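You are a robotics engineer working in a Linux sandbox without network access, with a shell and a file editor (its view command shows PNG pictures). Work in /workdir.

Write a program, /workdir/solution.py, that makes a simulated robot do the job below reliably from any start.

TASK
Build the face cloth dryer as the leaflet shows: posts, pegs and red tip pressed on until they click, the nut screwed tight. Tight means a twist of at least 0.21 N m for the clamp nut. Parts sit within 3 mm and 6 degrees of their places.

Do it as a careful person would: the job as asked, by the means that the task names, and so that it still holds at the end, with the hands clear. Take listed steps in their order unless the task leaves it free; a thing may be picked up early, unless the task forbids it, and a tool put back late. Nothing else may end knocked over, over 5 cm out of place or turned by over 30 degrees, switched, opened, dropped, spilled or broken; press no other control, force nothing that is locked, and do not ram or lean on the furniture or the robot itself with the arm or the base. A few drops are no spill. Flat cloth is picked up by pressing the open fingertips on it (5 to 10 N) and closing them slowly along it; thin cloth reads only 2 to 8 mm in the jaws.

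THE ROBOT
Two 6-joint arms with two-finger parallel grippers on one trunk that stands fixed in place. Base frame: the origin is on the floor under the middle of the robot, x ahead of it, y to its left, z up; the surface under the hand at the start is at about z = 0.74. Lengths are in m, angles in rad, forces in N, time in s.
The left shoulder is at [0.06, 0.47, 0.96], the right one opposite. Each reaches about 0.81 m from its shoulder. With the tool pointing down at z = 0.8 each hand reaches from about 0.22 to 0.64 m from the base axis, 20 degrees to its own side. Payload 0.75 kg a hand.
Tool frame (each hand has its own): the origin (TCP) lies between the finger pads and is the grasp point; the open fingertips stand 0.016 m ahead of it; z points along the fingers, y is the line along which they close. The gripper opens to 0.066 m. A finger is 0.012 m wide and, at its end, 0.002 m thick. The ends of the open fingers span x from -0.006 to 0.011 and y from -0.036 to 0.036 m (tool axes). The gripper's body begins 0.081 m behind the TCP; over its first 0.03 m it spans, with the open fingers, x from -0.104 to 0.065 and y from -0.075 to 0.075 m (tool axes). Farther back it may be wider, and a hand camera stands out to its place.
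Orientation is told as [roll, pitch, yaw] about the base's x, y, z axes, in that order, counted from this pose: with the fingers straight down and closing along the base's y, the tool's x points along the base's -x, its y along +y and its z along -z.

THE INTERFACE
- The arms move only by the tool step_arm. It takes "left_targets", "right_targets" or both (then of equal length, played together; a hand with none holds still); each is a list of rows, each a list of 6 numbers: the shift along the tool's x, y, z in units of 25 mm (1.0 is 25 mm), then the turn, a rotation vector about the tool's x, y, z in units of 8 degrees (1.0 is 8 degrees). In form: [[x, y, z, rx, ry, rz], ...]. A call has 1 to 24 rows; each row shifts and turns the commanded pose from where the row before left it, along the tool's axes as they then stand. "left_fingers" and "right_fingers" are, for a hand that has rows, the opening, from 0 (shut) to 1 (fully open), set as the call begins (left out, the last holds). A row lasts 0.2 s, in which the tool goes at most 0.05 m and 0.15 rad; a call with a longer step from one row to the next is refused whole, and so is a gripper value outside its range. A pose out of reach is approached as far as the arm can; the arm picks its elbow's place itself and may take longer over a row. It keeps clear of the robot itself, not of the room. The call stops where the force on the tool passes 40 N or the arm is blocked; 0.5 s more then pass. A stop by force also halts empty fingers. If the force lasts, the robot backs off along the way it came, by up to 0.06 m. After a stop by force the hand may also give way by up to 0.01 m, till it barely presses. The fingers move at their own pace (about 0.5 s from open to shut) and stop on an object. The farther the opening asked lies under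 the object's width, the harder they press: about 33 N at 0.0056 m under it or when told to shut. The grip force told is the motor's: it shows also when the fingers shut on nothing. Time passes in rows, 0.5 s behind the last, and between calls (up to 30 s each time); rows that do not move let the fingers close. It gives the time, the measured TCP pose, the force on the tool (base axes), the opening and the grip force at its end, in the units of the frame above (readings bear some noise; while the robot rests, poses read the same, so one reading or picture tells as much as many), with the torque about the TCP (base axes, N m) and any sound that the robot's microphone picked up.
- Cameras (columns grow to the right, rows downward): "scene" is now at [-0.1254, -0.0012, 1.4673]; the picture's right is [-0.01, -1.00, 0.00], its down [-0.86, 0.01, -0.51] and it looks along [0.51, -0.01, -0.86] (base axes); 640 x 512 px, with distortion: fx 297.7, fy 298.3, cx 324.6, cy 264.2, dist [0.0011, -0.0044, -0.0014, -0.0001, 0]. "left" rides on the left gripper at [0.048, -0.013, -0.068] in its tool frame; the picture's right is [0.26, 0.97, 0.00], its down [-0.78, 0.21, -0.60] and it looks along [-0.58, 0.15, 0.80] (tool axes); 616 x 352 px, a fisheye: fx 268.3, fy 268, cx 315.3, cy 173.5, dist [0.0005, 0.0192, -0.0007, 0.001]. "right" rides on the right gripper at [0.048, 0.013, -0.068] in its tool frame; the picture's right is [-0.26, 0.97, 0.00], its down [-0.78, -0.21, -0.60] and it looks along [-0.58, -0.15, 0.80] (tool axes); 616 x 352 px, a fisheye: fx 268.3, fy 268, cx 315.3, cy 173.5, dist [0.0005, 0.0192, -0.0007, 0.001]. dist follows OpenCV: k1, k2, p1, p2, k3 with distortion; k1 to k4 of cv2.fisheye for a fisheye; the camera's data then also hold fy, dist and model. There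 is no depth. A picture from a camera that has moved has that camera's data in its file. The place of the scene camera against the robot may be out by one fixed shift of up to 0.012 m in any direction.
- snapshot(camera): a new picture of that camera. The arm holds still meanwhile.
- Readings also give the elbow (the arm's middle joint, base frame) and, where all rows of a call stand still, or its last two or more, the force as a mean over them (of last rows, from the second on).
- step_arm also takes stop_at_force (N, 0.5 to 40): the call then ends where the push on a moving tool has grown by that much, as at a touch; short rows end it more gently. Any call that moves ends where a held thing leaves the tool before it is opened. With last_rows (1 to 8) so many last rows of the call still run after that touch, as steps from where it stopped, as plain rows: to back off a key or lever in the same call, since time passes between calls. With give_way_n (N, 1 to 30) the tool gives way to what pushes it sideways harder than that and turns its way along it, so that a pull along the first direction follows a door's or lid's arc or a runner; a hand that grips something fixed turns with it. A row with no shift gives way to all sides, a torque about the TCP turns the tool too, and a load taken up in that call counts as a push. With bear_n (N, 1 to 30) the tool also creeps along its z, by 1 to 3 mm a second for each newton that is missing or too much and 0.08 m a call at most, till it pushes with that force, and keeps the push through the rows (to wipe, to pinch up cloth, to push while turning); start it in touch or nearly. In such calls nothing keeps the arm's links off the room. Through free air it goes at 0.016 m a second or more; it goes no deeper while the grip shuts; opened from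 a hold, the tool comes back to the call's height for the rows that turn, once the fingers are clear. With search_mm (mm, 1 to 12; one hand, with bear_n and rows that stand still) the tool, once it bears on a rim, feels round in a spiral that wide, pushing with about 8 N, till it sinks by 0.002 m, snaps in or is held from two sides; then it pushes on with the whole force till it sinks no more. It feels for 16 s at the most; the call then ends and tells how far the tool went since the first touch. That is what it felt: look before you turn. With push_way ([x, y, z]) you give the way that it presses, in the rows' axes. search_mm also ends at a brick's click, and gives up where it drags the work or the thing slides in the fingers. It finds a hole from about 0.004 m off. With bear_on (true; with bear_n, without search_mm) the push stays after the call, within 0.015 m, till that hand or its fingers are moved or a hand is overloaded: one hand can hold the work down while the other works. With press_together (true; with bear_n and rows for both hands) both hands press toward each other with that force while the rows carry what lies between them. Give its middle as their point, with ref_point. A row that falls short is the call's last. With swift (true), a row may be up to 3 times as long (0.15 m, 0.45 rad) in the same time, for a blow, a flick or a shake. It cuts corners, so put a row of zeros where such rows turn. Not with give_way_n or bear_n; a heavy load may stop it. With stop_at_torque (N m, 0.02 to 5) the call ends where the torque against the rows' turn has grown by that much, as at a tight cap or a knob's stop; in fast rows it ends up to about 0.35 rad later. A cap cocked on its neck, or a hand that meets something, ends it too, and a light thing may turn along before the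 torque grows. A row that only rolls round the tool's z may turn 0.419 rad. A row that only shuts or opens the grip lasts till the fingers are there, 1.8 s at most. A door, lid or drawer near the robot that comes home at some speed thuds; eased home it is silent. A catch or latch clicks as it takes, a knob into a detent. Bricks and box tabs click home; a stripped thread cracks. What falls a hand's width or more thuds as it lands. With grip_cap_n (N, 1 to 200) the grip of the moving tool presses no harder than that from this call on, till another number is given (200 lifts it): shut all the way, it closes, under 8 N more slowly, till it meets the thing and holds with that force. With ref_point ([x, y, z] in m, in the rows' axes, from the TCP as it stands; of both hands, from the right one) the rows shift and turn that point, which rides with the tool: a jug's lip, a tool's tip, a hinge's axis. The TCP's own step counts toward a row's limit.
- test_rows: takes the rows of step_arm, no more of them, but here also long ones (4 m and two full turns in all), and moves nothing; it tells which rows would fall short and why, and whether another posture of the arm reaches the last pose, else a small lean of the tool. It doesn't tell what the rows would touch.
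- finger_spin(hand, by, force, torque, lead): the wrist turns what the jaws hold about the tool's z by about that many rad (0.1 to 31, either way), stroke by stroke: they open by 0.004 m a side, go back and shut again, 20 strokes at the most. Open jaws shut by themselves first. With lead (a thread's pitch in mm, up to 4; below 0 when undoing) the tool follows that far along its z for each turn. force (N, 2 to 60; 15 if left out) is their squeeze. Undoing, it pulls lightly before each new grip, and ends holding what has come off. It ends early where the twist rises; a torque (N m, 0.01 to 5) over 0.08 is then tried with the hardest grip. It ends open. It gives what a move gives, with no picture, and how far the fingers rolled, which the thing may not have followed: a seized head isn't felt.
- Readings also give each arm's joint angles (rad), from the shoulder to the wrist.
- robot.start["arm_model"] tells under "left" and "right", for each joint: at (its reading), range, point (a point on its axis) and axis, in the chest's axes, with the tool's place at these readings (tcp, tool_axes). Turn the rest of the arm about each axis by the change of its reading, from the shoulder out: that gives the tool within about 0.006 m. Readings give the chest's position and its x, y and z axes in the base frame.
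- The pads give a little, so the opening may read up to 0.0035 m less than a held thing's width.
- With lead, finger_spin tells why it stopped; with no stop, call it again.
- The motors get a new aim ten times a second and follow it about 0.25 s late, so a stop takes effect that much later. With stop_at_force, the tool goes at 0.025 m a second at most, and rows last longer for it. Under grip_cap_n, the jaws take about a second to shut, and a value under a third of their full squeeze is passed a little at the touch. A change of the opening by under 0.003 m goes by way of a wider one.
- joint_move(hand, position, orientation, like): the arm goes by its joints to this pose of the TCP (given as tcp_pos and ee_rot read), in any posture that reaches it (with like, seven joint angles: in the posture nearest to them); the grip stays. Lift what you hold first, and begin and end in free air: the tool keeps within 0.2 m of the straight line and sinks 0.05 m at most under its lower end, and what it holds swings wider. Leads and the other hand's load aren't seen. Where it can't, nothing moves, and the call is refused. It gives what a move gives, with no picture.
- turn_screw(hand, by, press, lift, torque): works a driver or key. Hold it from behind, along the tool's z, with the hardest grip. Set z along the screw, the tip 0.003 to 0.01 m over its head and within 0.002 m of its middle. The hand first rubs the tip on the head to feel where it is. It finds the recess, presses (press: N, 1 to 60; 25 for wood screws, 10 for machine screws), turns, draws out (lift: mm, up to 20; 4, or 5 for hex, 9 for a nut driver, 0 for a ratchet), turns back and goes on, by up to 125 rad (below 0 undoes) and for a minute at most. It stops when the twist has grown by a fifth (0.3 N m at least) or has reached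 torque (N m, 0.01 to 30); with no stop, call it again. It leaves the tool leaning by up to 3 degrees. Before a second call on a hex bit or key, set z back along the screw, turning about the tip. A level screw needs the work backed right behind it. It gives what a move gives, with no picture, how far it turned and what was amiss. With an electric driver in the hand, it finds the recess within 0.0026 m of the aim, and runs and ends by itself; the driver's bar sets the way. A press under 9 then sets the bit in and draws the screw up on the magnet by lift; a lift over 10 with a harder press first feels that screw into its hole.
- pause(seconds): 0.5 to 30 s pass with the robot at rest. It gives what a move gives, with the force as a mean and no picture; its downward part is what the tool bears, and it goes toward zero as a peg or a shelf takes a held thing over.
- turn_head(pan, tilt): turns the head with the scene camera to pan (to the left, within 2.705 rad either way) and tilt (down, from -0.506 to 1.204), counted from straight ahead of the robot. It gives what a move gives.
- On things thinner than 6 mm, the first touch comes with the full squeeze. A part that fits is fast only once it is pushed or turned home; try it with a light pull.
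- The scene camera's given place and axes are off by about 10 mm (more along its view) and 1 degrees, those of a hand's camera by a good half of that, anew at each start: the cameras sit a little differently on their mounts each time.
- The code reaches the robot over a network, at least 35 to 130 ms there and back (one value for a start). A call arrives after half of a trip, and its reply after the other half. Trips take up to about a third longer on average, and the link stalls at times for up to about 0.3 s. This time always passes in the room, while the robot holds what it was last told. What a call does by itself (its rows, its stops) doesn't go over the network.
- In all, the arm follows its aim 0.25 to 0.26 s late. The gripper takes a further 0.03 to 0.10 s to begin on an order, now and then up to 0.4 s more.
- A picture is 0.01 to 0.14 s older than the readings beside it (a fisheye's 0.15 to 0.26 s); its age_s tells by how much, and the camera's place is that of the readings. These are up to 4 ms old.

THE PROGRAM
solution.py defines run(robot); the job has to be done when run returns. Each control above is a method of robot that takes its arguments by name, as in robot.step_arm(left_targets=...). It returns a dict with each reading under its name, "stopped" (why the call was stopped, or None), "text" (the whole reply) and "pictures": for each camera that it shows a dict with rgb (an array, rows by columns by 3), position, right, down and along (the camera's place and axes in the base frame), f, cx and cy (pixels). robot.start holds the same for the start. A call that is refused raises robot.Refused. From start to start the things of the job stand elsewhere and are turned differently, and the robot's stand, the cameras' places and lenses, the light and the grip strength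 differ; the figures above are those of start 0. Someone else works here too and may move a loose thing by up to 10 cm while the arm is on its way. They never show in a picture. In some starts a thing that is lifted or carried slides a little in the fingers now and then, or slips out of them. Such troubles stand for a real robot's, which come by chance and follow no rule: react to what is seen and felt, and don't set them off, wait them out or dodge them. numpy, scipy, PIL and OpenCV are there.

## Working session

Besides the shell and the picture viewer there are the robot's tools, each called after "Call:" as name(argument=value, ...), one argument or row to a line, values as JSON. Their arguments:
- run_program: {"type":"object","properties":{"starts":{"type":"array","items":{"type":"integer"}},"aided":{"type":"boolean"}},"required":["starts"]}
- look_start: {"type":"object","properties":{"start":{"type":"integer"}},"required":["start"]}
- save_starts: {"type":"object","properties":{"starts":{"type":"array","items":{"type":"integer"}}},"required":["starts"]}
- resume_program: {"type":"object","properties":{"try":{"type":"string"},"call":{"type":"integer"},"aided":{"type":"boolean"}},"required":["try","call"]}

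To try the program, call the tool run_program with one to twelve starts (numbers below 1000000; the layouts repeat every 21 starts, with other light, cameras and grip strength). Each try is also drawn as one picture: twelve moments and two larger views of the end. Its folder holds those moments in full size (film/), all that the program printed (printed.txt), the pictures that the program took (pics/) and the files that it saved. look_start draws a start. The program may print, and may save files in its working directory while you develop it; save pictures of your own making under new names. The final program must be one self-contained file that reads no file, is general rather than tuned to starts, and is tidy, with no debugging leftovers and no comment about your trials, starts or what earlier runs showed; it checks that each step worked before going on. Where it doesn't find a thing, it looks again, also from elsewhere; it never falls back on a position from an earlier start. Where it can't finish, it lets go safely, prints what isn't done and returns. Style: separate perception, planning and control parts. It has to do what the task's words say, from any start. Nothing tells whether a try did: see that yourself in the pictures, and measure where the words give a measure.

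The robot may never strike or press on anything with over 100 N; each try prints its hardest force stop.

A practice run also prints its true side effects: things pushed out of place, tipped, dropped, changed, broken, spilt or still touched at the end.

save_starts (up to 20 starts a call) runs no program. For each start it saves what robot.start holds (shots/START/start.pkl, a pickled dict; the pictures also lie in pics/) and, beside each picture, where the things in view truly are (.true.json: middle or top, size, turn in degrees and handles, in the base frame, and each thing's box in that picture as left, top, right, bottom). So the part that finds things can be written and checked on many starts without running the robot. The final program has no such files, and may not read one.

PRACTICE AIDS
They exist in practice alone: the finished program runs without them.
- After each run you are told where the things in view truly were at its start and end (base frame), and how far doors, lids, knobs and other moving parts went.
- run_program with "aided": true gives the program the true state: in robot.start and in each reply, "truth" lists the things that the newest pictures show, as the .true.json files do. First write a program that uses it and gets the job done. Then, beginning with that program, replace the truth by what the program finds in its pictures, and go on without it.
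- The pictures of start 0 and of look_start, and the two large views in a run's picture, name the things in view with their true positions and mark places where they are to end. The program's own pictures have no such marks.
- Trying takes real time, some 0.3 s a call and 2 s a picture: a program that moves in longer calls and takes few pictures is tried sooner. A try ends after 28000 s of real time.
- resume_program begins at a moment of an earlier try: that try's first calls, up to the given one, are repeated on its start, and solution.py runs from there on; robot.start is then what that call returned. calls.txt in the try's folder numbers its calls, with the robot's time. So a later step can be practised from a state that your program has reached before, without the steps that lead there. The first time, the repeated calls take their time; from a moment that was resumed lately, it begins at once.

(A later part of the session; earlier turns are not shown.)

```bash
cd /workdir; sed -n 280,402p src/k_task.py
```

```text
            if not any(in_lane(part, lane) for part in world.loose()):
                self.slide_foot(way)

    def slide_foot(self, way):
        foot, best = self.world.foot, (np.inf,)
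        for hand in self.world.hands:
            choices = self.planner.pickings(hand, foot)
            costs, postures = choices.costs + foot.kind.flaws, choices.postures
            for share in np.linspace(0.1, 1, 10):
                ends = shift(*way * share) @ choices.poses @ foot.kind.grips
                postures, before = hand.nearest(ends, postures), postures
                costs += np.where(np.abs(postures - before).max(1) < 0.4, 0.15 * hand.strain(postures), np.inf)
            costs += np.where(gripper_room(ends, WIDE_OPEN, self.world.obstacles(foot)) > 5 * MM, 0, np.inf)
            best = min(best, (costs.min(), choices, costs.argmin()), key=lambda option: option[0])
        if not np.isfinite(best[0]):
            raise Trouble("no hand can slide the foot")
        if not self.take(foot, *best[1:]):
            return
        hand = best[1].hand
        servo, goal, level = self.servos[hand], shift(*way) @ hand.tool, foot.pose
        try:
            servo.line(goal)
            for force in np.arange(4, 22, 1.5):
                left = (goal - hand.tool)[:3, 3] * [1, 1, 0]
                if left @ unit(way) < 3 * MM or servo.press(foot.middle, force * unit([way] * 2), unit([left] * 2), goal):
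                    break
            servo.relax()
        finally:
            self.let_go(hand, 8 * MM)
            foot.pose = shift(*(foot.pose[:2, 3] - level[:2, 3])) @ level
        share, = self.scout.measure([self.link.picture(hand)], {foot: spread([5, 5, 0.5], [0.2, 0.2, 12])})
        note("  foot %.2f" % share, foot.pose[:3, 3])
        if share < self.scout.FAINT:
            foot.lose()
            raise Trouble("the foot is not where it was slid to")

    # ---- joining

    def add(self, name, places):
        """Join one more part of this name at one of the places."""
        if name == "hub":
            places[0][0].pose = self.planner.crown_pose()
        hand = self.fetch(self.world.parts[name], places)
        (Screwing if name == "nut" else Joining)(self, hand, places).run()

    # ---- the whole job

    def next_step(self):
        """Do the next thing that the leaflet asks for; False if there is none."""
        world = self.world
        if not world.surveyed:
            self.scout.survey()
            world.surveyed = True
        elif not world.foot_placed:
            self.place_foot()
            world.foot_placed = True
        elif world.open_steps():
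            self.add(*world.open_steps()[0])
        else:
            return False
        return True

    def recover(self):
        """Put down what is not wanted or keeps failing in its present grip, and look for what is missing."""
        world = self.world
        if world.surveyed and world.open_steps():
            wanted = world.open_steps()[0][0] if world.foot_placed else "foot"
            for hand in world.hands:
                if hand.load:
                    hand.load.setbacks += 1
                    if hand.load.name != wanted or hand.load.colour and hand.load.setbacks % 4 == 0:
                        self.put_down(hand, [])
            self.scout.search_missing(wanted)
            if world.foot.pose is None:
                raise Trouble("the foot is not to be found")

    def finish(self):
        """Leave the hands empty and clear, and tell what is not done."""
        world = self.world
        for hand in sorted(world.hands, key=lambda hand: not hand.load):
            try:
                if hand.load:
                    self.put_down(hand, [])
                self.mover.rest(hand)
            except Exception as trouble:
                print(f"the {hand.name} arm stays where it is:", trouble)
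        undone = [f"{name} ({len(places)} to go)" for name, places in world.open_steps()]
        undone += [part.fault for part in world.built() if part.fault]
        print("not done: " + ", ".join(undone) if undone else "the dryer is built")

    def build(self):
        troubles = 0
        while troubles < self.PATIENCE:
            try:
                if troubles:
                    self.recover()
                if not self.next_step():
                    break
                troubles = 0
            except Exception as trouble:
                print("trying again:", trouble)
                note(traceback.format_exc()) if not isinstance(trouble, Trouble) else None
                troubles += 1
        self.finish()


def fmt(twist):
    return np.round(twist / ([MM] * 3 + [DEG] * 3), 1)


class Joining:
    """Puts the part that a hand holds on its seat, while the other hand watches."""

    PECKS = np.array([[0, 0], [0, 0], [0, 0], [1, 0], [-1, 0], [0, 1], [0, -1]]) * 1.6 * MM

    def __init__(self, builder, hand, places):
        self.builder, self.hand, self.part, self.servo = builder, hand, hand.load, builder.servos[hand]
        self.kind, self.world, self.link = self.part.kind, builder.world, builder.link
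        self.choice = builder.planner.placings(hand, self.part, [parent.pose @ seat for parent, seat in places], joining=True, held=True)
        if not np.isfinite(self.choice.costs[0]):
            raise Trouble(f"the {self.part.name} cannot be joined in this grip")
        self.parent = places[self.choice.which[0]][0]
        self.seat = inv(self.parent.pose) @ self.choice.poses[0]
```

```bash
cd /workdir; cat src/j_scout.py; cat src/g_parts.py
```

```text
# ======================================================================
# Looking: taking pictures where they are needed, and keeping the world up to date
# ======================================================================

def held_doubt(hand):
    """How far a held part may lie from where it is thought to: it can slide on the pads and turn between them."""
    tool = hand.tool
    to_middle = about_origin(apply(tool, FINGERTIP) - hand.load.middle)
    return to_middle @ spread([3, 1, 3], [4, 8, 2.5], tool[:3, :3]) @ to_middle.T


def square_up(hand):
    """Lay the pads flat on a part that is held for joining, with its axis along or across them; tell the doubt that is left."""
    part, closing, tip = hand.load, hand.tool[:3, 1], apply(hand.tool, FINGERTIP)
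    axis = part.pose[:3, 2]
    along = abs(axis @ closing) > 0.7
    across = hand.tool[:3, 2] if along else unit(axis - closing * (axis @ closing))
    part.pose = frame(turn_onto(axis, closing * np.sign(axis @ closing) if along else across), tip) @ shift(*-tip) @ part.pose
    hand.grip, to_middle = inv(part.pose) @ hand.tool, about_origin(tip - part.middle)
    turns = [0.7, 8, 0.7 if along else 3]
    return to_middle @ spread([3, 0.7, 3], turns, np.c_[np.cross(closing, across), closing, across]) @ to_middle.T


class Scout:
    FAINT, SURE, PLAIN = 0.35, 0.45, 0.57

    def __init__(self, link, world, planner, mover, rng):
        self.link, self.world, self.planner, self.mover, self.rng = link, world, planner, mover, rng
        self.overview = None
        self.lenses = {hand: Picture(link.robot.start["pictures"][hand.name], hand.rig, hand.joints, WIDE_OPEN)
                       for hand in world.hands}

    def _layer(self, height):
        """An obstacle that stands for all that may lie on the table unseen."""
        return Body("unseen", slab_shape(0, 700, 0, 1500, -20, height), pose=self.world.table.pose)

    def _corners(self):
        world = self.world
        return (np.array([world.front_edge - 0.01, world.table.pose[1, 3] + 0.02]),
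                np.array([world.rack.middle[0] + 0.27, world.board.middle[1] + 0.3]))

    def survey(self):
        """Find the boards, learn the errors of both arms and their cameras, and find every part."""
        world = self.world
        for hand in world.hands:
            self.mover.travel(hand, hand.rest, WIDE_OPEN, [self._layer(150)], may_send_away=False)
        self.overview = self._find_furniture()
        pictures = self._tour(*self._corners(), 16)
        self._calibrate(pictures, self.overview)
        self._find(pictures, *self._corners())
        every = [body for body in world.things(world.leaflet) if body.colour]
        Fit(pictures, {body: spread(3, 5) if isinstance(body, Part) else spread([3, 3, 0.3], [0.1, 0.1, 1]) for body in every},
            world.things(*every), rigs=[hand.rig for hand in world.hands]).run((), (2, 1.5, 1.2))
        if self.missing():
            self._search(*self._corners(), 12)

    def _find_furniture(self):
        world = self.world
        for pan, tilt in ((-0.1, 0.95), (-0.1, 0.8), (0.1, 1.05)):
            self.link.call("turn_head", pan=pan, tilt=tilt)
            picture = self.link.scene_picture()
            balance_white(picture.rig, [picture], world.height)
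            boards = self._boards_in(picture)
            if not boards:
                continue
            world.board.pose, world.rack.pose = (board.pose for board in boards)
            world.leaflet.pose = find_leaflet(picture, world.leaflet.shape, world.height, world.rack.pose)
            corner = self._table_corner([picture])
            if corner is not None and world.leaflet.pose is not None:
                world.set_table(corner @ shift(y=15 * MM))
                self._expect_posts()
                return picture
        raise Trouble("the table and its two boards are not to be seen")

    def _boards_in(self, picture):
        """Copies of the board and of the rack, placed where the picture shows them; none if it does not."""
        world = self.world
        boards = [body.moved(middle @ shift(*-body.shape.middle[:2]))
                  for body, middle in zip((world.board, world.rack), find_boards(picture, world.height) or ())]
        if boards:
            Fit([picture], {body: spread([12, 12, 0.5], [0.1, 0.1, 2]) for body in boards}, steady=True).run((8, 5, 3), (2, 1.5))
        return boards

    def _table_corner(self, pictures):
        """The frame at the table's near right corner, or None."""
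        x, y, z = *self.world.rack.pose[:2, 3], self.world.height
        front = find_table_edge(pictures, shift(x - 0.08, y, z), (-0.3, 0.6))
        side = find_table_edge(pictures, frame(rz(np.pi / 2), (x, y - 0.42, z)), (-0.4, 0.04))
        return None if front is None or side is None else front @ shift(y=apply(inv(front), side[:3, 3])[1])

    def _expect_posts(self):
        for name, y in (("short post", 0.0), ("threaded post", -60 * MM)):
            self.world.parts[name][0].pose = self.world.board.pose @ frame(rz(np.pi / 2), (0, y, 0))

    def _tour(self, low, high, count):
        """Pictures of a stretch of the table, from the hands that hold nothing."""
        world, unseen = self.world, [self._layer(55)]
        hands = [hand for hand in world.hands if not hand.load]
        cells = grid([*low, world.height], [*high, world.height], max(np.max(high - low) / 45, 0.01)).reshape(-1, 3)
        pictures = []
        for hand, postures in self.planner.survey_views(hands, self.lenses, cells, count, world.obstacles() + unseen).items():
            for q in postures:
                try:
                    self.mover.make_room(hand, [q])
                    self.mover.travel(hand, q, WIDE_OPEN, unseen)
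                    pictures.append(self.link.picture(hand))
                except Trouble as trouble:
                    print("a view is left out:", trouble)
            if postures:
                self.mover.rest(hand)
        return pictures

    def _calibrate(self, pictures, overview):
        """Fit the rigs to the fingers and the boards, then the other fixed things to the pictures."""
        world, rigs = self.world, [hand.rig for hand in self.world.hands]
        for rig in rigs:
            own = [picture for picture in pictures if picture.rig is rig]
            balance_white(rig, own, world.height)
            Fit(own[:4], {}, rigs=[rig], steady=True).run((40, 25, 15, 8), (4, 3, 2))
            for picture in own:
                picture.refresh()
            balance_white(rig, own, world.height)
        boards = {body: spread([15, 15, 0.3], [0.1, 0.1, 2]) for body in (world.board, world.rack)}
        Fit(pictures, boards, rigs=rigs).run((50, 35, 20, 12, 8, 5), (4, 3, 2, 1.5, 1.2))
        Fit(pictures, {world.leaflet: spread([20, 20, 0.5], [0.1, 0.1, 3])}, steady=True).run((25, 15, 8, 4), (3, 2))
        Fit([overview], {body: spread(0.1, 0.01) for body in boards}, rigs=[overview.rig], steady=True).run((12, 8, 5, 3), (2, 1.5))
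        corner = self._table_corner(pictures + [overview])
        if corner is not None:
            world.set_table(corner)
        self._expect_posts()
        for name in ("short post", "threaded post"):
            post = world.parts[name][0]
            Fit(best_pictures(pictures, post, 5), {post: spread([1.5, 1.5, 0.7], [1, 1, 2])}, world.things(post)).run()
        for lens in self.lenses.values():
            lens.refresh()

    def _find(self, pictures, low, high):
        """Look for all parts that have no known place."""
        world = self.world
        finder = Finder(pictures, world.things(), world.height, self.rng)
        for name in ("foot", "dish", "hub", "cover", "coupler", "red tip", "nut", "peg", "arm"):
            missing = [part for part in world.parts[name] if part.pose is None]
            if missing:
                near = np.maximum(low, [world.front_edge + 0.01, -9]) if missing[0].colour == "dark" else low
                finder.find(missing, near, high, upright=missing[0].kind.stands)

    def missing(self):
        return [part for parts in self.world.parts.values() for part in parts if part.pose is None]

    def _search(self, low, high, count):
        """Look for the missing parts on a stretch of the table, from new viewpoints."""
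        low, high = np.maximum(low, self._corners()[0]), np.minimum(high, self._corners()[1])
        if (high > low).all():
            note(" search", [part.name for part in self.missing()], low, high)
            self._find(self._tour(low, high, count), low, high)

    def _follow_boards(self):
        """If someone has moved a board, measure it anew, with all that lay on it."""
        world = self.world
        for hand in world.hands:
            self.mover.rest(hand)
        picture = self.link.scene_picture(self.overview.rig)
        for board, seen in zip((world.board, world.rack), self._boards_in(picture)):
            change, others = seen.pose @ inv(board.pose), world.built()
            corners = apply(board.pose, board.shape.corners[-1])
            note(" board", board.name, np.abs(apply(change, corners) - corners).max(), support([picture], seen, others), support([picture], board, others))
            if np.abs(apply(change, corners) - corners).max() < 12 * MM or (
                    support([picture], seen, others)[0] < support([picture], board, others)[0] + 0.1):
                continue
            lying = world.loose(*(hand.load for hand in world.hands))
            riders = [part for part in lying if ground_at(part.middle[None], [board], 0.0)[0]]
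            for body in [board] + riders:
                body.pose = change @ body.pose
            low, high = board.middle[:2] - 0.22, board.middle[:2] + 0.22
            pictures = self._tour(np.maximum(low, self._corners()[0]), high, 10)
            Fit(pictures, {board: spread([8, 8, 0.3], [0.1, 0.1, 1.5])}, steady=True).run((20, 12, 8, 5), (3, 2, 1.5, 1.2))
            for part in riders:
                part.pose = board.pose @ inv(seen.pose) @ part.pose
            for part in lying:
                if part.colour and (np.abs(part.middle - board.middle) < 0.21).all():
                    part.pose = None
            self._find(pictures, np.maximum(low, self._corners()[0]), high)

    def search_missing(self, wanted):
        """Look for parts that were just lost, first near by; and all over the table if none of the wanted name is at hand."""
        world = self.world
        lost = [part for part in self.missing() if part.last_seen is not None]
        if lost or not any(hand.load for hand in world.hands):
            self._follow_boards()
        for part in lost:
            if part.pose is None:
                self._search(part.last_seen[:2] - 0.14, part.last_seen[:2] + 0.14, 5)
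            part.last_seen = None
        spare = [part for part in world.parts[wanted] if part.pose is not None and not part.parent]
        if not spare or world.foot.pose is None or any(part.pose is None for part in lost):
            self._search(*self._corners(), 12)

    def measure(self, pictures, doubts, anchor=0, reconsider=False):
        """Fit bodies to the pictures, exactly so in one picture's frame; tell how well each is confirmed."""
        others = self.world.things(*(member for body in doubts for member in body.members))
        Fit(pictures, doubts, others, anchor=pictures[anchor], jitter=7).lock_on(self.rng).run((), (1.5, 1.2, 1.2))
        for body in doubts:
            if reconsider and body.shape.spine is not None:
                Judge(pictures, body, others).reconsider(body)
            if body.shape.symmetry == 6 and len(body.members) == 1:
                body.pose = body.pose @ frame(rz(turn_of_holes(pictures, body, others + list(doubts))))
        return [support(pictures, body, others + list(doubts))[0] for body in doubts]

    def measure_joined(self, pictures, part, guide):
        """Fit a part and the guide that it is in as one body, then each by itself within the joint's play."""
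        pair, relative = together(guide.members + [part]), inv(guide.pose) @ part.pose
        self.measure(pictures, {pair: spread(3, [1, 1, 3])})
        guide.pose, part.pose = pair.pose, pair.pose @ relative
        return self.measure(pictures, {part: spread([0.7, 0.7, 2.5], [2, 2, 3]), guide: spread([0.5, 0.5, 1.5], 0.3)})

    def measure_crown(self, pictures):
        """Measure the threaded post with all that it carries, which turns a little in its joints."""
        self.world.straighten()
        post = self.world.parts["threaded post"][0]
        crown = together(self.world.above(post))
        share, = self.measure(pictures, {crown: spread([3, 3, 2], [1, 1, 8])})
        note("  crown %.2f" % share, fmt(offset(crown.pose, post.pose)))
        if share > self.FAINT:
            self.world.correct(post, crown.pose)

    def watch(self, hand, points, eye, acting, postures):
        """Bring a hand to where it sees these points across the sight from an eye, clear of the acting hand in all those postures."""
        world = self.world
        sweep = [body for q in postures for body in acting.bodies(q)]
        blockers = acting.bodies(postures[0]) + [body for body in world.things(acting.load) if body.middle[2] > 0.8]
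        for depth in (0.1, 0.15, 0.25):
            q = self.planner.best_view(hand, points, blockers, world.obstacles() + sweep, eye, depth)
            try:
                if q is not None:
                    self.mover.travel(hand, q, WIDE_OPEN, may_send_away=False)
                    return True
            except Trouble as trouble:
                print("a view is left out:", trouble)
        return False


# ======================================================================
# Planning: the parts, how they are held and where they go
# ======================================================================

def pinch(centre, closing, width, tilts, depths, lever=0.0, along=None):
    """Grasps that close on a spot, with the tool tilted about the closing line from pointing down.

    Depths tell how far the fingertips reach past the spot, in mm. The lever tells, in mm, how far a
    push along the joint's axis passes the grip; it is None where the grip is unfit for joining.
    """
    down = along if along is not None else -EZ if abs(closing[2]) < 0.5 else EX
    grasps = []
    for tilt, depth, flip in product(tilts, depths, (1, -1)):
        z, y = rot(np.multiply(closing, tilt * DEG)) @ down, np.multiply(closing, flip)
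        pose = frame(np.c_[np.cross(y, z), y, z], np.multiply(centre, MM)) @ shift(*(EZ * depth * MM - FINGERTIP))
        flaw = np.inf if lever is None else lever / 30 + 0.25 * (1 + z[2])
        grasps.append((pose, width * MM, 0.5 * ramp(depth, 5, 0) ** 2, flaw))
    return grasps


def round_pinch(height, width, depths, turns=1):
    return [grasp for k in range(turns) for grasp in
            pinch((0, 0, height), rz(k * np.pi / 3 / turns) @ EY, width, (0, 10, 20, 30, 40, 50, 60), depths)]


ALL_ROUND = range(0, 360, 15)


def leaning_pinch(centre, closing, along, width, height):
    """Weak grasps on the edges of a bar, for when the tool has to lean across it."""
    grasps = []
    for lean in np.array([-22, -12, 12, 22]) * DEG:
        across = width * np.cos(lean) + height * abs(np.sin(lean))
        grasps += [(pose, wide, 0.5 + 2 * abs(lean), flaw) for pose, wide, _, flaw in
                   pinch(centre, rot(along * lean) @ closing, across, ALL_ROUND, (0,), lever=None, along=along)]
    return grasps


def corner_pinch(centre, closing, width):
    """Shallow grasps with a corner of the fingertips, on a bar that lies on its side, for when the tool has to lean far along it."""
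    return [grasp for lean, depth in ((35, -0.6), (45, -1.8), (54, -3.2)) for grasp in
            pinch(centre, closing, width, (lean, -lean, 180 + lean, 180 - lean), (depth,), lever=None, along=EY)]


def arm_grasps():
    grasps = pinch((1, 0, 5), EY, 8.6, ALL_ROUND, (1, 3.5), lever=1)
    for x in (18, 32, 46, 60, 74, 84):
        grasps += pinch((x, 0, 5), EY, 8.6, ALL_ROUND, (1, 3.5), lever=None)
        grasps += pinch((x, 0, 5), EZ, 9.9, ALL_ROUND, (1, 3), lever=x if x < 40 else None)
    grasps += pinch((0, 0, -8), EY, 9.6, ALL_ROUND, (1, 3.5), lever=None) + pinch((0, 0, -9), EX, 11.1, ALL_ROUND, (1, 3.5), lever=None)
    grasps += pinch((94.4, 0, 16.5), EX, 6.6, ALL_ROUND, (0.5, 2.5), lever=None)
    grasps += [grasp for x in (18, 32, 48, 64, 80) for grasp in corner_pinch((x, 0, 5), EZ, 9.9)]
    return grasps + [grasp for x in (20, 48, 76) for grasp in leaning_pinch((x, 0, 5), EZ, EX, 9.9, 8.6)]


def peg_grasps():
    """The dryer leans away under a push on its arm, and so pitches a peg that is held only by the sides of its socket."""
    grasps = pinch((0, 0, 8), EY, 14.9, ALL_ROUND, (1, 4), lever=90) + pinch((7.6, 0, 8), EX, 30.3, ALL_ROUND, (1, 4), lever=3)
    for z, thick in ((-27, 9.8), (-16, 11)):
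        grasps += pinch((16, 0, z), EX, thick, ALL_ROUND, (1, 4), lever=None) + corner_pinch((16, 0, z), EX, thick)
        grasps += pinch((16, 0, z), EY, 10.4, ALL_ROUND, (1, 4), lever=None)
    grasps += pinch((16, 0, 22), EX, 15, ALL_ROUND, (1, 4), lever=None) + pinch((-1, 0, 6.85), EZ, 13.7, ALL_ROUND, (1, 3), lever=None)
    return grasps + leaning_pinch((16, 0, -18), EX, EZ, 11, 10.3)


def nut_grasps():
    """Only grips along the wrist's axis can turn it."""
    aslant = [(*grasp[:3], np.inf) for grasp in round_pinch(8.5, 31, (1.5, 4))]
    return aslant + [(pose @ shift(FINGERTIP[0]), *rest) for pose, *rest in pinch((0, 0, 8.5), EY, 31, (0,), (5,))]


def post_grasps(heights):
    return [grasp for z in heights for grasp in pinch((0, 0, z), EX, 19, range(0, 105, 15), (7,), lever=z / 15)]


class Kind:
    """A sort of part. It meets its counterpart at `entry` over its seat and is clear of it at `clear`."""

    GAP = 4.5 * MM

    def __init__(self, shape, colour, grasps, entry=0.0, clear=None, clicks=False, stands=True, spare=20, slack=2.5):
        self.shape, self.colour, self.clicks, self.stands = shape, colour, clicks, stands
        self.entry, self.clear = entry * MM, (clear or entry) * MM
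        self.lift, self.slack = self.clear + spare * MM, slack * MM
        self.cloud = Cloud(np.vstack(shape.skins(max(2.5 * MM, shape.radius / 14))), 0.0)
        poses, widths, weakness, flaws = (np.array(column) for column in zip(*grasps))
        fits = self._fits(poses, widths)
        self.grips, self.widths, self.weakness, self.flaws = poses[fits], widths[fits], weakness[fits], flaws[fits]
        self.partners = {}

    def _fits(self, poses, widths):
        """Whether the fingers can come round the part to each pose and close to that width."""
        itself = [Body("", self.shape, pose=np.eye(4))]
        fits = gripper_room(poses, widths + 2 * MM, itself) > -0.5 * MM
        for back in (0, 0.012, 0.03):
            fits[fits] = gripper_room(poses[fits] @ shift(z=-back), widths[fits] + 2 * self.GAP, itself) > 2 * MM
        return fits

    @cached_property
    def approaches(self):
        """The ways to take the part from the table: tool frames, widths, costs and the grips that they end in.

        Beside the grips themselves, the fingers may straddle a bar askew: it swings into line as they close.
        """
        ways = [(self.grips, self.widths, self.weakness, np.arange(len(self.grips)))]
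        if self.shape.spine is not None:
            tips, steep = apply_each(self.grips, FINGERTIP), np.abs(self.grips[:, 1, 2])
            on_spine = apply(inv(self.shape.spine), tips)
            across = np.abs(self.grips[:, :3, 1] @ self.shape.spine[:3, 2]) < 0.1
            plain = (np.linalg.norm(on_spine[:, :2], axis=1) < 2 * MM) & across & (steep > 0.55) & (steep < 0.9)
            for angle in np.array([-52, -40, -25, 25, 40, 52]) * DEG:
                left = np.flatnonzero(plain)
                for width in np.arange(16, 57, 4) * MM:
                    poses = np.array([shift(*tips[i]) @ frame(ry(angle), ry(angle) @ -tips[i]) @ self.grips[i] for i in left]).reshape(-1, 4, 4)
                    fits = self._fits(poses, np.full(len(left), width))
                    ways.append((poses[fits], np.full(fits.sum(), width), self.weakness[left[fits]] + 0.5 + abs(angle), left[fits]))
                    left = left[~fits]
        return [np.concatenate(column) for column in zip(*ways)]

    def flaw_of(self, grip):
        """The flaw of the listed grip that is most like this one."""
        grips = (self.shape.copies[:, None] @ self.grips).reshape(-1, 4, 4)
        apart = np.linalg.norm(apply_each(grips, FINGERTIP) - apply(grip, FINGERTIP), axis=1) / 0.03
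        return self.flaws[np.argmin(apart + np.linalg.norm(grips[:, :3, :3] - grip[:3, :3], axis=(1, 2))) % len(self.grips)]


class Part(Body):
    def __init__(self, name, kind):
        super().__init__(name, kind.shape, kind.colour)
        self.kind = kind
        self.parent = self.seat = self.last_seen = self.fault = None
        self.failures = self.doubts = self.setbacks = 0

    def lose(self):
        self.last_seen, self.pose, self.parent = self.middle, None, None


def make_parts():
    """The parts by name."""
    kinds = {
        "foot": Kind(foot_shape(), "dark", round_pinch(24, 29.2, (8,), 4)),
        "dish": Kind(dish_shape(), "teal", round_pinch(13, 39.5, (2, 4, 5.2)), 24),
        "short post": Kind(short_post_shape(), None, post_grasps((50, 75, 100)), 22, clicks=True, stands=False),
        "coupler": Kind(coupler_shape(), "teal", round_pinch(22, 26.8, (7,), 4), 16, clicks=True),
        "threaded post": Kind(threaded_post_shape(), None, post_grasps((40, 62, 84)), 16, clicks=True, stands=False),
        "hub": Kind(hub_shape(), "white", round_pinch(29, 28, (3, 6), 4), 34.4, 70.4),
        "arm": Kind(arm_shape(), "teal", arm_grasps(), 15.9, stands=False),
        "cover": Kind(cover_shape(), "white", round_pinch(10, 36.4, (2.5, 5)), 30.1, 39.4, slack=4),
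        "nut": Kind(nut_shape(), "dark", nut_grasps(), 23.4, spare=13),
        "red tip": Kind(tip_shape(), "red", round_pinch(9, 17, (2, 5)), 8.6, clicks=True),
        "peg": Kind(peg_shape(), "yellow", peg_grasps(), 10.9, clicks=True, stands=False),
    }
    return {name: [Part(name, kind) for _ in range(6 if name in ("arm", "peg") else 1)] for name, kind in kinds.items()}


# The leaflet's steps: each part, the part that it goes on, and its seats there.
STEPS = [
    ("dish", "foot", [shift(z=12 * MM)]),
    ("short post", "foot", [shift(z=14 * MM)]),
    ("coupler", "short post", [shift(z=117 * MM)]),
    ("threaded post", "coupler", [shift(z=22 * MM)]),
    ("hub", "threaded post", [shift(z=91.6 * MM)]),
    ("arm", "hub", [frame(rz(k * np.pi / 3)) @ shift(28.3 * MM, 0, 20 * MM) for k in range(6)]),
    ("cover", "threaded post", [shift(z=122.6 * MM)]),
    ("nut", "threaded post", [shift(z=138.6 * MM)]),
    ("red tip", "threaded post", [shift(z=153.6 * MM)]),
    ("peg", "arm", [shift(94.4 * MM, 0, 9.7 * MM)]),
]
```

```bash
cd /workdir; cat src/h_planner.py
```

```text
# ======================================================================
# Planning: grasps, routes, places and viewpoints
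# ======================================================================

class Trouble(Exception):
    """A step did not go as planned."""


class World:
    """What is known of the table and of the things on it."""

    def __init__(self, hands):
        self.hands, self.parts = hands, make_parts()
        self.height = 0.74
        self.stand = Body("robot's stand", slab_shape(-300, 190, -700, 700, -300, 0), pose=shift(z=0.85))
        self.table = Body("table", slab_shape(0, 900, 0, 1800, -60, 0))
        self.wall = Body("wall", slab_shape(-700, 900, -200, -30, -100, 900))
        self.neighbour = Body("next table", slab_shape(0, 900, 1270, 1800, 0, 110))
        self.set_table(shift(0.25, -0.59, self.height))
        self.board, self.rack = Body("board", board_shape(), "wood"), Body("rack", rack_shape(), "wood")
        self.leaflet = Body("leaflet", leaflet_shape(), "white")
        self.foot = self.parts["foot"][0]
        self.surveyed = self.foot_placed = False
        self.imagined = []

    def set_table(self, corner):
        """Place the table by its near right corner, with the wall on its right and the next table on its left."""
        self.table.pose = self.wall.pose = self.neighbour.pose = corner
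        self.front_edge = corner[0, 3] + corner[0, 1] * (-0.1 - corner[1, 3])

    def things(self, *without):
        """All that has a known place, but for the robot and the bare table."""
        every = [self.board, self.rack, self.leaflet] + [part for parts in self.parts.values() for part in parts]
        return [body for body in every if body.pose is not None and body not in without]

    def obstacles(self, *without):
        return [self.table, self.stand, self.wall, self.neighbour] + self.imagined + self.things(*without)

    def finished(self, site):
        """The bodies of the dryer as it will stand at this site, by name."""
        bodies = {"foot": [self.foot.moved(frame(self.foot.pose[:3, :3], site))]}
        for name, under, seats in STEPS:
            bodies[name] = [self.parts[name][0].moved(parent.pose @ seat) for parent in bodies[under] for seat in seats]
        return bodies

    @contextmanager
    def imagining(self, dryer, name):
        """Take the dryer as an obstacle, as far as it will be built when the last part of this name is fetched."""
        names = list(dryer)[:list(dryer).index(name) + (len(dryer[name]) > 1)]
        self.imagined = [body for earlier in names for body in dryer[earlier]]
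        try:
            yield
        finally:
            self.imagined = []

    def built(self):
        return [self.foot] + [part for parts in self.parts.values() for part in parts if part.parent]

    def above(self, part):
        """A part of the dryer and all that it carries."""
        return [part] + [body for other in self.built() if other.parent is part for body in self.above(other)]

    def correct(self, part, pose):
        """Give a part of the dryer a new pose. What it carries follows, and a post draws along what is under it."""
        twist, upper = offset(pose, part.pose), self.above(part)
        change = nudge(shift(*part.pose[:3, 3]), twist) @ shift(*-part.pose[:3, 3])
        drawn = shift(*twist[:3] * (part.name != "arm"))
        for body in self.built():
            body.pose = (change if body in upper else drawn) @ body.pose

    def straighten(self):
        """Set the crown upright, and its arms and pegs on their seats but for their swing."""
        post, hub = (self.parts[name][0] for name in ("threaded post", "hub"))
        self.correct(post, frame(turn_onto(post.pose[:3, 2], EZ), hub.middle) @ shift(*-hub.middle) @ post.pose)
        for part in self.parts["arm"] + self.parts["peg"]:
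            if part.parent:
                seat = part.parent.pose @ part.seat
                part.pose = seat @ frame(rz(np.clip(offset(part.pose, seat)[5], -0.08, 0.08)))

    def open_steps(self):
        """The leaflet's steps that are not done: the part's name, and the free places for it."""
        steps = []
        for name, under, seats in STEPS:
            places = [(parent, seat) for parent in self.parts[under] for seat in seats if not any(
                part.parent is parent and np.allclose(part.seat[:3, 3], seat[:3, 3], atol=MM) for part in self.parts[name])]
            steps += [(name, places)] if places else []
        return steps

    def loose(self, *without):
        return [body for body in self.things(self.foot, *without) if isinstance(body, Part) and not body.parent]


class Choices:
    """For each grip of a kind, the cheapest way to take it up or to set it down with one hand."""

    def __init__(self, hand, poses, costs, postures, gaps):
        """costs, postures and gaps have a row for each pose of the part and a column for each grip."""
        self.hand, self.which = hand, costs.argmin(0)
        column = np.arange(costs.shape[1])
        self.poses, self.costs = poses[self.which], costs[self.which, column]
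        self.postures, self.gaps = postures[self.which, column], gaps[self.which, column]


class Planner:
    HOVER, LIFT, BACK = 55 * MM, 35 * MM, 35 * MM
    HANDOVER, REGRASP = 0.9, 1.2

    def __init__(self, world, rng):
        self.world, self.rng = world, rng

    def _choices(self, hand, poses, grips, widths, lift, back, rate, exact=False):
        """Rate all reachable pairs of pose and grip, with the fingers well apart or, failing that, less.

        Exact moves need a well bent wrist.
        """
        tools = (poses[:, None] @ grips).reshape(-1, 4, 4)
        widths = np.tile(widths, len(poses))
        postures, strain = hand.postures(tools, raised(tools, lift), tools @ shift(z=-back))
        strain = strain + 1.5 * exact * ramp(np.abs(postures[:, 4]), 0.6, 0.25)
        live = np.flatnonzero(np.isfinite(strain) & (apply_each(tools, EZ * -0.14)[:, 2] > self.world.height + 0.04))
        tall = self.world.obstacles(*(part for part in self.world.loose() if part.colour or part in (hand.load, hand.other.load)))
        for step in (0, back / 2, back):
            live = live[hand.link_room(hand.nearest(tools[live] @ shift(z=-step), postures[live]), tall, 5 * MM) > 0]
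        costs, gaps = np.full(len(tools), np.inf), np.zeros(len(tools))
        for gap, extra in ((Kind.GAP, 0.0), (2.3 * MM, 0.5)):
            cost = strain[live] + extra + rate(tools[live], widths[live], gap)
            better = cost < costs[live]
            costs[live[better]], gaps[live[better]] = cost[better], gap
            live = live[cost > strain[live] + 0.5]
        shape = (len(poses), len(grips))
        return Choices(hand, poses, costs.reshape(shape), postures.reshape(*shape, 6), gaps.reshape(shape))

    @staticmethod
    def _rate(checks, cost=0.0):
        """Add penalties for lack of room to a cost. Each check: tools, openings, obstacles, least and ample room, weight."""
        cost = cost + np.zeros(len(checks[0][0]))
        for tools, openings, obstacles, least, ample, weight in checks:
            live = np.flatnonzero(np.isfinite(cost))
            room = gripper_room(tools[live], openings[live], obstacles, ample)
            cost[live] += np.where(room > least, weight * ramp(room, ample, least) ** 2, np.inf)
        return cost

    def pickings(self, hand, part, pose=None):
        """The ways to pick the part up from where it lies, or from another pose."""
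        kind, pose = part.kind, part.pose if pose is None else pose
        loose = self.world.loose(part)
        firm = self.world.obstacles(part, *loose)

        def rate(tools, widths, gap):
            wide = widths + 2 * gap
            return self._rate([(tools, wide, firm, 0.6 * MM, 1.2 * MM, 0.2), (tools, widths, firm, 0.4 * MM, 0.5 * MM, 0),
                               (tools @ shift(z=-5 * MM), wide, firm, 0.6 * MM, 4 * MM, 1),
                               (tools, wide, loose, -3 * MM, 3 * MM, 3), (tools, widths, loose, -3 * MM, 1 * MM, 2)] +
                              [(trip, wide, firm + loose, -1 * MM, 4 * MM, 1) for trip in
                               (tools @ shift(z=-15 * MM), tools @ shift(z=-30 * MM), raised(tools, 15 * MM))] +
                              [(trip, wide, firm + loose, 4 * MM, 10 * MM, 0.5) for trip in
                               (tools @ shift(z=-self.HOVER), raised(tools, self.LIFT))])

        tools, widths, costs, _ = kind.approaches
        choices = self._choices(hand, pose @ kind.shape.copies, tools, widths, self.LIFT, self.HOVER, rate)
        under_another = kind.cloud.room(raised(pose, 6 * MM)[None], loose, 0.0)[0] < -1.5 * MM
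        choices.costs += costs + 2.0 * under_another
        return choices

    def placings(self, hand, part, goals, joining, held=False):
        """The ways to join the part, or to put it down, at any of the goals; for the grip in hand or for all."""
        kind, obstacles = part.kind, self.world.obstacles(part)
        if held:
            grips, widths, flaws = hand.grip[None], np.array([hand.width]), np.array([kind.flaw_of(hand.grip)])
        else:
            grips, widths, flaws = kind.grips, kind.widths, kind.flaws + 0.5 * kind.weakness
        flaws = flaws if joining else np.zeros(len(grips))
        lift = kind.lift if joining else self.LIFT
        least, ample = (1.5 * MM, 6 * MM) if joining else (-1 * MM, 0)

        def rate(tools, widths, gap):
            wide = widths + 2 * gap
            return self._rate([(tools, wide, obstacles, least, ample, 0.6)] +
                              [(trip, wide, obstacles, 2 * MM, 6 * MM, 0.4) for trip in
                               (tools @ shift(z=-15 * MM), raised(tools, lift / 2))] +
                              [(trip, wide, obstacles, 4 * MM, 10 * MM, 0.4) for trip in
                               (tools @ shift(z=-self.BACK), raised(tools, lift))])

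        poses = (np.array(goals)[:, None] @ kind.shape.copies).reshape(-1, 4, 4)
        usable = np.where(np.isfinite(flaws)[:, None, None], grips, np.nan)
        choices = self._choices(hand, poses, usable, widths, lift, self.BACK, rate, exact=joining)
        choices.costs += flaws
        choices.which //= len(kind.shape.copies)
        return choices

    @staticmethod
    def partners(kind, grip, width):
        """For each grip of the kind, the cost of sharing the part with this one, and the best copy of it."""
        grips = (kind.shape.copies[:, None] @ kind.grips).reshape(-1, 4, 4)
        wide = np.tile(kind.widths + 2 * kind.GAP, len(kind.shape.copies))
        cost = np.where(grips[:, :3, 2] @ grip[:3, 2] < 0.5, 0.0, np.inf)
        for mine, theirs in ((0, 0), (0, 0.025), (0.025, 0)):
            live = np.flatnonzero(np.isfinite(cost))
            room = gripper_room(grips[live] @ shift(z=-theirs), wide[live],
                                gripper_bodies(grip @ shift(z=-mine), width + 2 * kind.GAP), 12 * MM)
            cost[live] = np.maximum(cost[live], np.where(room > 4 * MM, 0.6 * ramp(room, 12 * MM, 4 * MM), np.inf))
        cost = cost.reshape(-1, len(kind.grips))
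        return cost.min(0), cost.argmin(0)

    def prospects(self, part, goals):
        """For each hand and grip, the cost of joining the part with at most 0, 1, 2 and 3 handovers on the way."""
        kind, hands = part.kind, self.world.hands
        levels = [{hand: self.placings(hand, part, goals, joining=True).costs for hand in hands}]
        for _ in range(0 if kind.stands else 3):
            level = {hand: costs.copy() for hand, costs in levels[-1].items()}
            for hand in hands:
                onward = levels[-1][hand.other] + kind.weakness
                for i in varied(kind.grips, onward, 14):
                    if i not in kind.partners:
                        kind.partners[i] = self.partners(kind, kind.grips[i], kind.widths[i])[0]
                    np.minimum(level[hand], self.HANDOVER + kind.partners[i] + onward[i], out=level[hand])
            levels.append(level)
        return levels

    def best_pick(self, parts, onward, poses=None):
        """Of all parts, hands and grips the cheapest, counting the way onward: cost, part, choices, grip."""
        options = [(np.inf, None, None, None)]
        for part, pose in zip(parts, poses or [None] * len(parts)):
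            for hand in self.world.hands:
                if np.isfinite(onward[hand]).any():
                    choices = self.pickings(hand, part, pose)
                    total = choices.costs + onward[hand][part.kind.approaches[3]] + part.failures * self.rng.random(len(choices.costs)) * 0.5
                    options.append((total.min() + 0.3 * part.failures, part, choices, total.argmin()))
        return min(options, key=lambda option: option[0])

    def ways_to_lie(self, hand):
        """Lists of turns in which to put the held part down: as it is best taken again, flat anyhow, and as low as the grip allows."""
        shape = hand.load.shape
        yield None
        if not hand.load.kind.stands:
            corners, turns = np.vstack(shape.corners) - shape.middle, Rotation.random(600, self.rng).as_matrix()
            yield [R for R in shape.rests if np.ptp(corners @ R[2]) < 1.1 * shape.radius]
            for steep in (0.65, 0.9):
                yield sorted(turns[turns[:, 2] @ hand.grip[:3, 2] < -steep], key=lambda R: np.ptp(corners @ R[2]))[:3]

    def spots(self, part, rate, keep_off=(), lying=None):
        """For one free place after another, best first by their rating, the poses in which the part may rest there."""
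        world, shape, cloud = self.world, part.shape, part.kind.cloud
        boards = [world.board, world.rack]
        others = world.things(part, *boards) + list(keep_off)
        places = apply(world.table.pose, grid([0.03, 0.05 + shape.radius, 0], [0.5, 1.08 - shape.radius, 0], 0.012).reshape(-1, 3))
        places[:, 2] = ground_at(places, boards, world.height)
        room = np.min([body.shape.distance(apply(inv(body.pose), places + EZ * height))
                       for body in others for height in (4 * MM, 12 * MM)], 0)
        score = np.where(room > 0.02, rate(places) + 0.5 * ramp(room - shape.radius, 0.045, 0), np.inf)
        corners = np.vstack(shape.corners) - shape.middle
        lying = lying or (shape.rests[:1] if part.kind.stands else shape.rests[1:3])
        turns = [rz(yaw) @ R for R in lying for yaw in np.arange(0, 360, 30 if shape.symmetry == 1 else 360) * DEG]
        rests = np.array([frame(R, -EZ * (corners @ R[2]).min()) for R in turns])
        outlines = corners @ rests[:, :3, :3].transpose(0, 2, 1) * (1 + 8 * MM / shape.radius)
        for i in np.argsort(score)[:np.isfinite(score).sum()]:
            if np.isfinite(score[i]):
                around = places[i] + outlines
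                level = (ground_at(around, boards, world.height) == places[i, 2]) & (around[..., 0] > world.front_edge + 0.01)
                poses = shift(*places[i]) @ rests[level.all(1)] @ shift(*-shape.middle)
                poses = poses[cloud.room(raised(poses, 8 * MM), boards, 8 * MM) > 7 * MM]
                poses = poses[cloud.room(poses, others, 15 * MM) > 14 * MM]
                if len(poses):
                    score[np.linalg.norm(places - places[i], axis=1) < 0.04] = np.inf
                    yield list(poses)

    def handy_spots(self, part, hand, site, keep_off=(), lying=None):
        """Free places that are easy for this hand, not far from the part and not near the dryer's site or the table's edge."""
        def rate(places):
            from_site, from_part = (np.linalg.norm((places - point)[:, :2], axis=1) for point in (site, part.middle))
            at_edge = ramp(places[:, 0] - self.world.front_edge - part.shape.radius, 0.06, 0) * (3 if lying else 0.5)
            return 8 * np.abs(hand.reach(places) - 0.42) + 2 * ramp(from_site, 0.3, 0.1) + from_part + at_edge

        return self.spots(part, rate, keep_off, lying)

    def best_move(self, part, poses):
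        """The cheapest way for one hand to take the part to one of these poses: cost, choices, grip."""
        ends = {hand: self.placings(hand, part, poses, joining=False).costs for hand in self.world.hands}
        imagined, self.world.imagined = self.world.imagined, []
        cost, _, choices, i = self.best_pick([part], ends)
        self.world.imagined = imagined
        return cost, choices, i

    def ferry_spots(self, part, onward):
        """Free places, best first, from which a hand can take the part onward; and what that costs."""
        receiver = min(onward, key=lambda hand: onward[hand].min())
        near_part = receiver.reach(part.middle) < 0.7

        def rate(places):
            far = [hand.reach(places) for hand in (receiver, receiver.other)]
            return 3 * ramp(far[0], 0.48, 0.75) ** 2 + (0.2 if near_part else 2) * ramp(far[1], 0.5, 0.75) ** 2

        spots = list(islice(self.spots(part, rate), 8))
        costs = [self.best_pick([part], onward, poses[:1])[0] for poses in spots]
        return [(costs[i], spots[i]) for i in np.argsort(costs) if np.isfinite(costs[i])]

    def _drag_ways(self, part):
        """Free straight ways along which a part may be dragged, best first by how it can be taken at their end."""
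        world, cloud, others = self.world, part.kind.cloud, self.world.things(part) + [self.world.wall]
        ways = np.array([[*way, 0] for length in (0.03, 0.055, 0.09) for way in regular(24, length)])
        stations = np.array([shift(*way * share + EZ * 3 * MM) for way in ways for share in np.linspace(0, 1, 8)]) @ part.pose
        room = cloud.room(stations, others, 2.5 * MM).reshape(len(ways), -1)
        ways = ways[(room.min(1) > room[:, 0] - MM) & (part.middle[0] + ways[:, 0] > world.front_edge + part.shape.radius)]
        reach = np.min([hand.reach(part.middle + ways) for hand in world.hands], 0)
        best = np.argsort(np.abs(reach - 0.45))[:10]
        anyhow = {hand: np.zeros(len(part.kind.grips)) for hand in world.hands}
        costs = [min(self.best_pick([part], anyhow, [shift(*way) @ part.pose])[0], 3) for way in ways[best]]
        return ways[best[np.argsort(costs + 10 * np.abs(reach[best] - 0.45))]]

    def dragging(self, part, count=3000):
        """How to drag a part with the shut fingertips pressed on its top: hand, posture, tool and way; or None."""
        world, skin = self.world, apply(part.pose, part.kind.cloud.points.reshape(-1, 3))
        spine, obstacles = part.pose @ (shift(*part.shape.middle) if part.shape.spine is None else part.shape.spine), world.obstacles(part)
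        spots = apply(spine, EZ * self.rng.uniform(-0.3, 0.3, (count, 1)) * part.shape.radius)
        spots[:, 2] = skin[np.argsort(np.linalg.norm(skin[:, :2] - spine[:2, 3], axis=1))[:len(skin) // 5], 2].max()
        hand = min(world.hands, key=lambda hand: hand.reach(part.middle))
        tools = self._pointing(hand, spots, [-0.8, -1.1, -np.pi], [0.8, 0, np.pi])
        tools[:, :3, 3] = spots - tools[:, :3, :3] @ FINGERTIP + np.abs(tools[:, 2, :1]) * EZ * 5 * MM
        for way in self._drag_ways(part):
            stations = [shift(*way * share - unit(way) * 3 * MM) @ tools for share in (0, 0.5, 1)]
            postures, costs = hand.postures(*stations, raised(stations[0], self.LIFT), raised(stations[-1], self.LIFT))
            costs = self._rate([(station, np.zeros(count), obstacles, 1.5 * MM, 8 * MM, 0.5) for station in stations], costs)
            costs[hand.link_room(np.nan_to_num(postures), obstacles, 5 * MM) <= 0] = np.inf
            if np.isfinite(costs.min()):
                return hand, postures[costs.argmin()], stations[0][costs.argmin()], way
        return None

    def meeting(self, giver, grip, count=12000):
        """Postures of both hands for a handover to this grip, or None."""
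        world, taker, part = self.world, giver.other, giver.load
        poses = np.tile(np.eye(4), (count, 1, 1))
        poses[:, :3, :3] = Rotation.random(count, self.rng).as_matrix()
        poses[:, :3, 3] = self.rng.uniform([world.front_edge + 0.1, -0.25, world.height + 0.1],
                                           [world.front_edge + 0.28, 0.25, world.height + 0.52], (count, 3))
        poses = poses @ shift(*-part.shape.middle)
        mine, theirs = poses @ giver.grip, poses @ grip
        (given, cost), (taken, strain) = (hand.postures(tools, tools @ shift(z=-self.HOVER))
                                          for hand, tools in ((giver, mine), (taker, theirs)))
        cost = cost + strain + 1.5 * poses[:, 2, 3] + 0.05 * np.abs(given - giver.joints).max(1)
        order, obstacles = np.argsort(np.nan_to_num(cost, nan=np.inf))[:np.isfinite(cost).sum()], world.obstacles(part)
        for first in range(0, len(order), 300):
            best = order[first:first + 300]
            for hand, q in ((giver, given), (taker, taken)):
                best = best[hand.room(q[best], obstacles, 31 * MM) > 30 * MM]
            for i in best:
                if min(giver.link_room(given[i], taker.bodies(taken[i]), 0.02)[0],
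                       taker.link_room(taken[i], giver.bodies(given[i]), 0.02)[0]) > 0.01:
                    return given[i], taken[i]
        return None

    def _pointing(self, hand, targets, low, high):
        """Randomly turned tool frames; their yaw counts from the bearing of each target, their pitch from straight down."""
        bearing = np.arctan2(*(targets - hand.shoulder)[:, 1::-1].T)
        angles = self.rng.uniform(low, high, (len(targets), 3)) + bearing[:, None] * EX
        tools = np.tile(np.eye(4), (len(targets), 1, 1))
        tools[:, :3, :3] = Rotation.from_euler("ZYZ", angles + [0, np.pi, 0]).as_matrix()
        return tools

    def views(self, hand, targets, distances, elevations, obstacles, margin):
        """Random free postures, one try for each target, from which the camera looks at it; and their strain."""
        mount = hand.rig.mount
        tools = self._pointing(hand, targets, [-1.3, -1.7, -np.pi], [1.3, 0.5, np.pi])
        sight = tools[:, :3, :3] @ mount[:3, :3] @ unit([0, -0.2, 1])
        eyes = targets - sight * self.rng.uniform(*distances, (len(targets), 1))
        tools[:, :3, 3] = eyes - tools[:, :3, :3] @ mount[:3, 3]
        steep = np.arcsin(-sight[:, 2]) / DEG
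        postures, strain = hand.postures(tools[(steep > elevations[0]) & (steep < elevations[1])])
        postures, strain = postures[np.isfinite(strain)], strain[np.isfinite(strain)]
        free = hand.room(postures, obstacles, margin + MM) > margin
        return postures[free], strain[free]

    def best_view(self, hand, points, blockers, obstacles, eye, depth):
        """A posture from which the camera sees most of these points, across the sight from another eye; or None."""
        middle = points.mean(0)
        near = 0.1 + np.ptp(points, axis=0).max() / 3
        postures, strain = self.views(hand, np.tile(middle, (1200, 1)), (near, near + depth), (10, 60), obstacles, 22 * MM)
        eyes = (hand.tools(postures) @ hand.rig.mount)[:, :3, 3]
        cost = 0.4 * strain + 0.12 * np.abs(postures - hand.joints).max(1) + 4 * np.linalg.norm(eyes - middle, axis=1)
        cost += 0.8 * (unit(eyes - middle) @ unit(eye - middle)) ** 2
        best = np.argsort(cost)[:40]
        hidden = np.array([hidden_share(points, eyes[i], blockers) for i in best])
        return postures[best[np.argmin(cost[best] + 2 * hidden)]] if len(best) else None

    def survey_views(self, hands, lenses, cells, count, obstacles):
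        """For each hand a round of varied postures; together they see each cell from several sides."""
        options = []
        for hand in hands:
            targets = cells[self.rng.integers(len(cells), size=1500)]
            postures, strain = self.views(hand, targets, (0.2, 0.33), (42, 80), obstacles, 30 * MM)
            for q, cost, camera in list(zip(postures, strain, hand.tools(postures) @ hand.rig.mount))[:250]:
                seen, lens = apply(inv(camera), cells), lenses[hand]
                sharp = np.minimum(1, (0.26 / np.linalg.norm(seen, axis=1)) ** 2.5)
                options.append((hand, q, cost, camera, lens.lookup(lens.clear, lens.pixels(seen)) * sharp))
        rounds, covering = {hand: [] for hand in hands}, np.zeros(len(cells))
        if not options:
            return rounds
        sights, turns = np.array([o[4] for o in options]), np.array([o[3][:3, :3] for o in options])
        appeal = np.exp(-0.4 * np.array([o[2] for o in options]))
        for _ in range(count):
            best = np.argmax(appeal * (np.exp(-covering / 1.5) * (1 - np.exp(-sights / 1.5))).sum(1))
            hand, q = options[best][:2]
            rounds[hand].append(q)
            covering += sights[best]
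            alike = ramp((turns * turns[best]).sum((1, 2)), 1.8, 3)
            appeal *= np.where([o[0] is hand for o in options], 0.9 - 0.45 * alike, 1)
        return {hand: shortest_round(hand.joints, postures) for hand, postures in rounds.items()}

    def foot_site(self):
        """Where the foot should stand: one hand must reach straight down onto the nut, and the other come near."""
        world = self.world
        left, right = world.board.middle[1], world.rack.middle[1]
        places = grid([world.front_edge + 0.07, right, 0], [0.65, left, 0], 2 * MM).reshape(-1, 3) + EZ * world.height
        places = np.vstack([places, world.foot.pose[:3, 3]])
        reach = np.sort([hand.reach(places) for hand in world.hands], 0)
        cost = 12 * np.maximum(reach[0] - 0.475, 0) + 100 * np.maximum(reach[0] - 0.495, 0) + 2 * reach[1] - 0.7 * (places[:, 1] > 0)
        cost += 20 * np.maximum(world.front_edge + 0.09 - places[:, 0], 0)
        for board in (world.board, world.rack):
            beside = np.abs(apply(inv(board.pose), places[:-1]) - board.shape.middle) - (board.shape.high - board.shape.middle)
            cost[:-1] += np.where(np.linalg.norm(np.maximum(beside[:, :2], 0), axis=1) > 0.088, 0, 50)
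        cost[-1] -= 0.3
        return places[cost.argmin()]

    def crown_pose(self):
        """The threaded post, which is round, turned so that the crown on it leaves no peg's place hard to reach."""
        world, seats = self.world, {name: seats[0] for name, _, seats in STEPS}
        poses = [world.parts["threaded post"][0].pose @ frame(rz(turn)) for turn in np.arange(0, 360, 10) * DEG]
        costs = [min(self.placings(hand, world.parts["peg"][0], [pose @ seats["hub"] @ seats["arm"] @ seats["peg"]], True).costs.min()
                     for hand in world.hands) for pose in poses]
        worst = np.minimum(costs, 5).reshape(6, -1).max(0)
        return poses[np.argmin(2 * worst + np.roll(worst, 1) + np.roll(worst, -1))]


def varied(grips, costs, count):
    """The indices of some cheap grips that differ from each other."""
    costs, chosen = costs.copy(), []
    while len(chosen) < count and np.isfinite(costs.min()):
        i = costs.argmin()
        chosen.append(i)
        apart = np.linalg.norm(grips[:, :3, 2] - grips[i, :3, 2], axis=1) + np.linalg.norm(grips[:, :3, 3] - grips[i, :3, 3], axis=1) / 0.04
        costs += 0.3 * ramp(apart, 0.9, 0.2)
        costs[i] = np.inf
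    return chosen


def shortest_round(start, postures):
    """The postures in an order that keeps the way from the start short."""
    ordered, left = [start], list(postures)
    while left:
        ordered.append(left.pop(int(np.argmin([np.abs(q - ordered[-1]).max() for q in left]))))
    return ordered[1:]


def hidden_share(points, eye, blockers):
    hidden = np.zeros(len(points), bool)
    for body in blockers:
        back = inv(body.pose)
        hidden |= body.shape.hides(apply(back, points), apply(back, eye))
    return hidden.mean()
```

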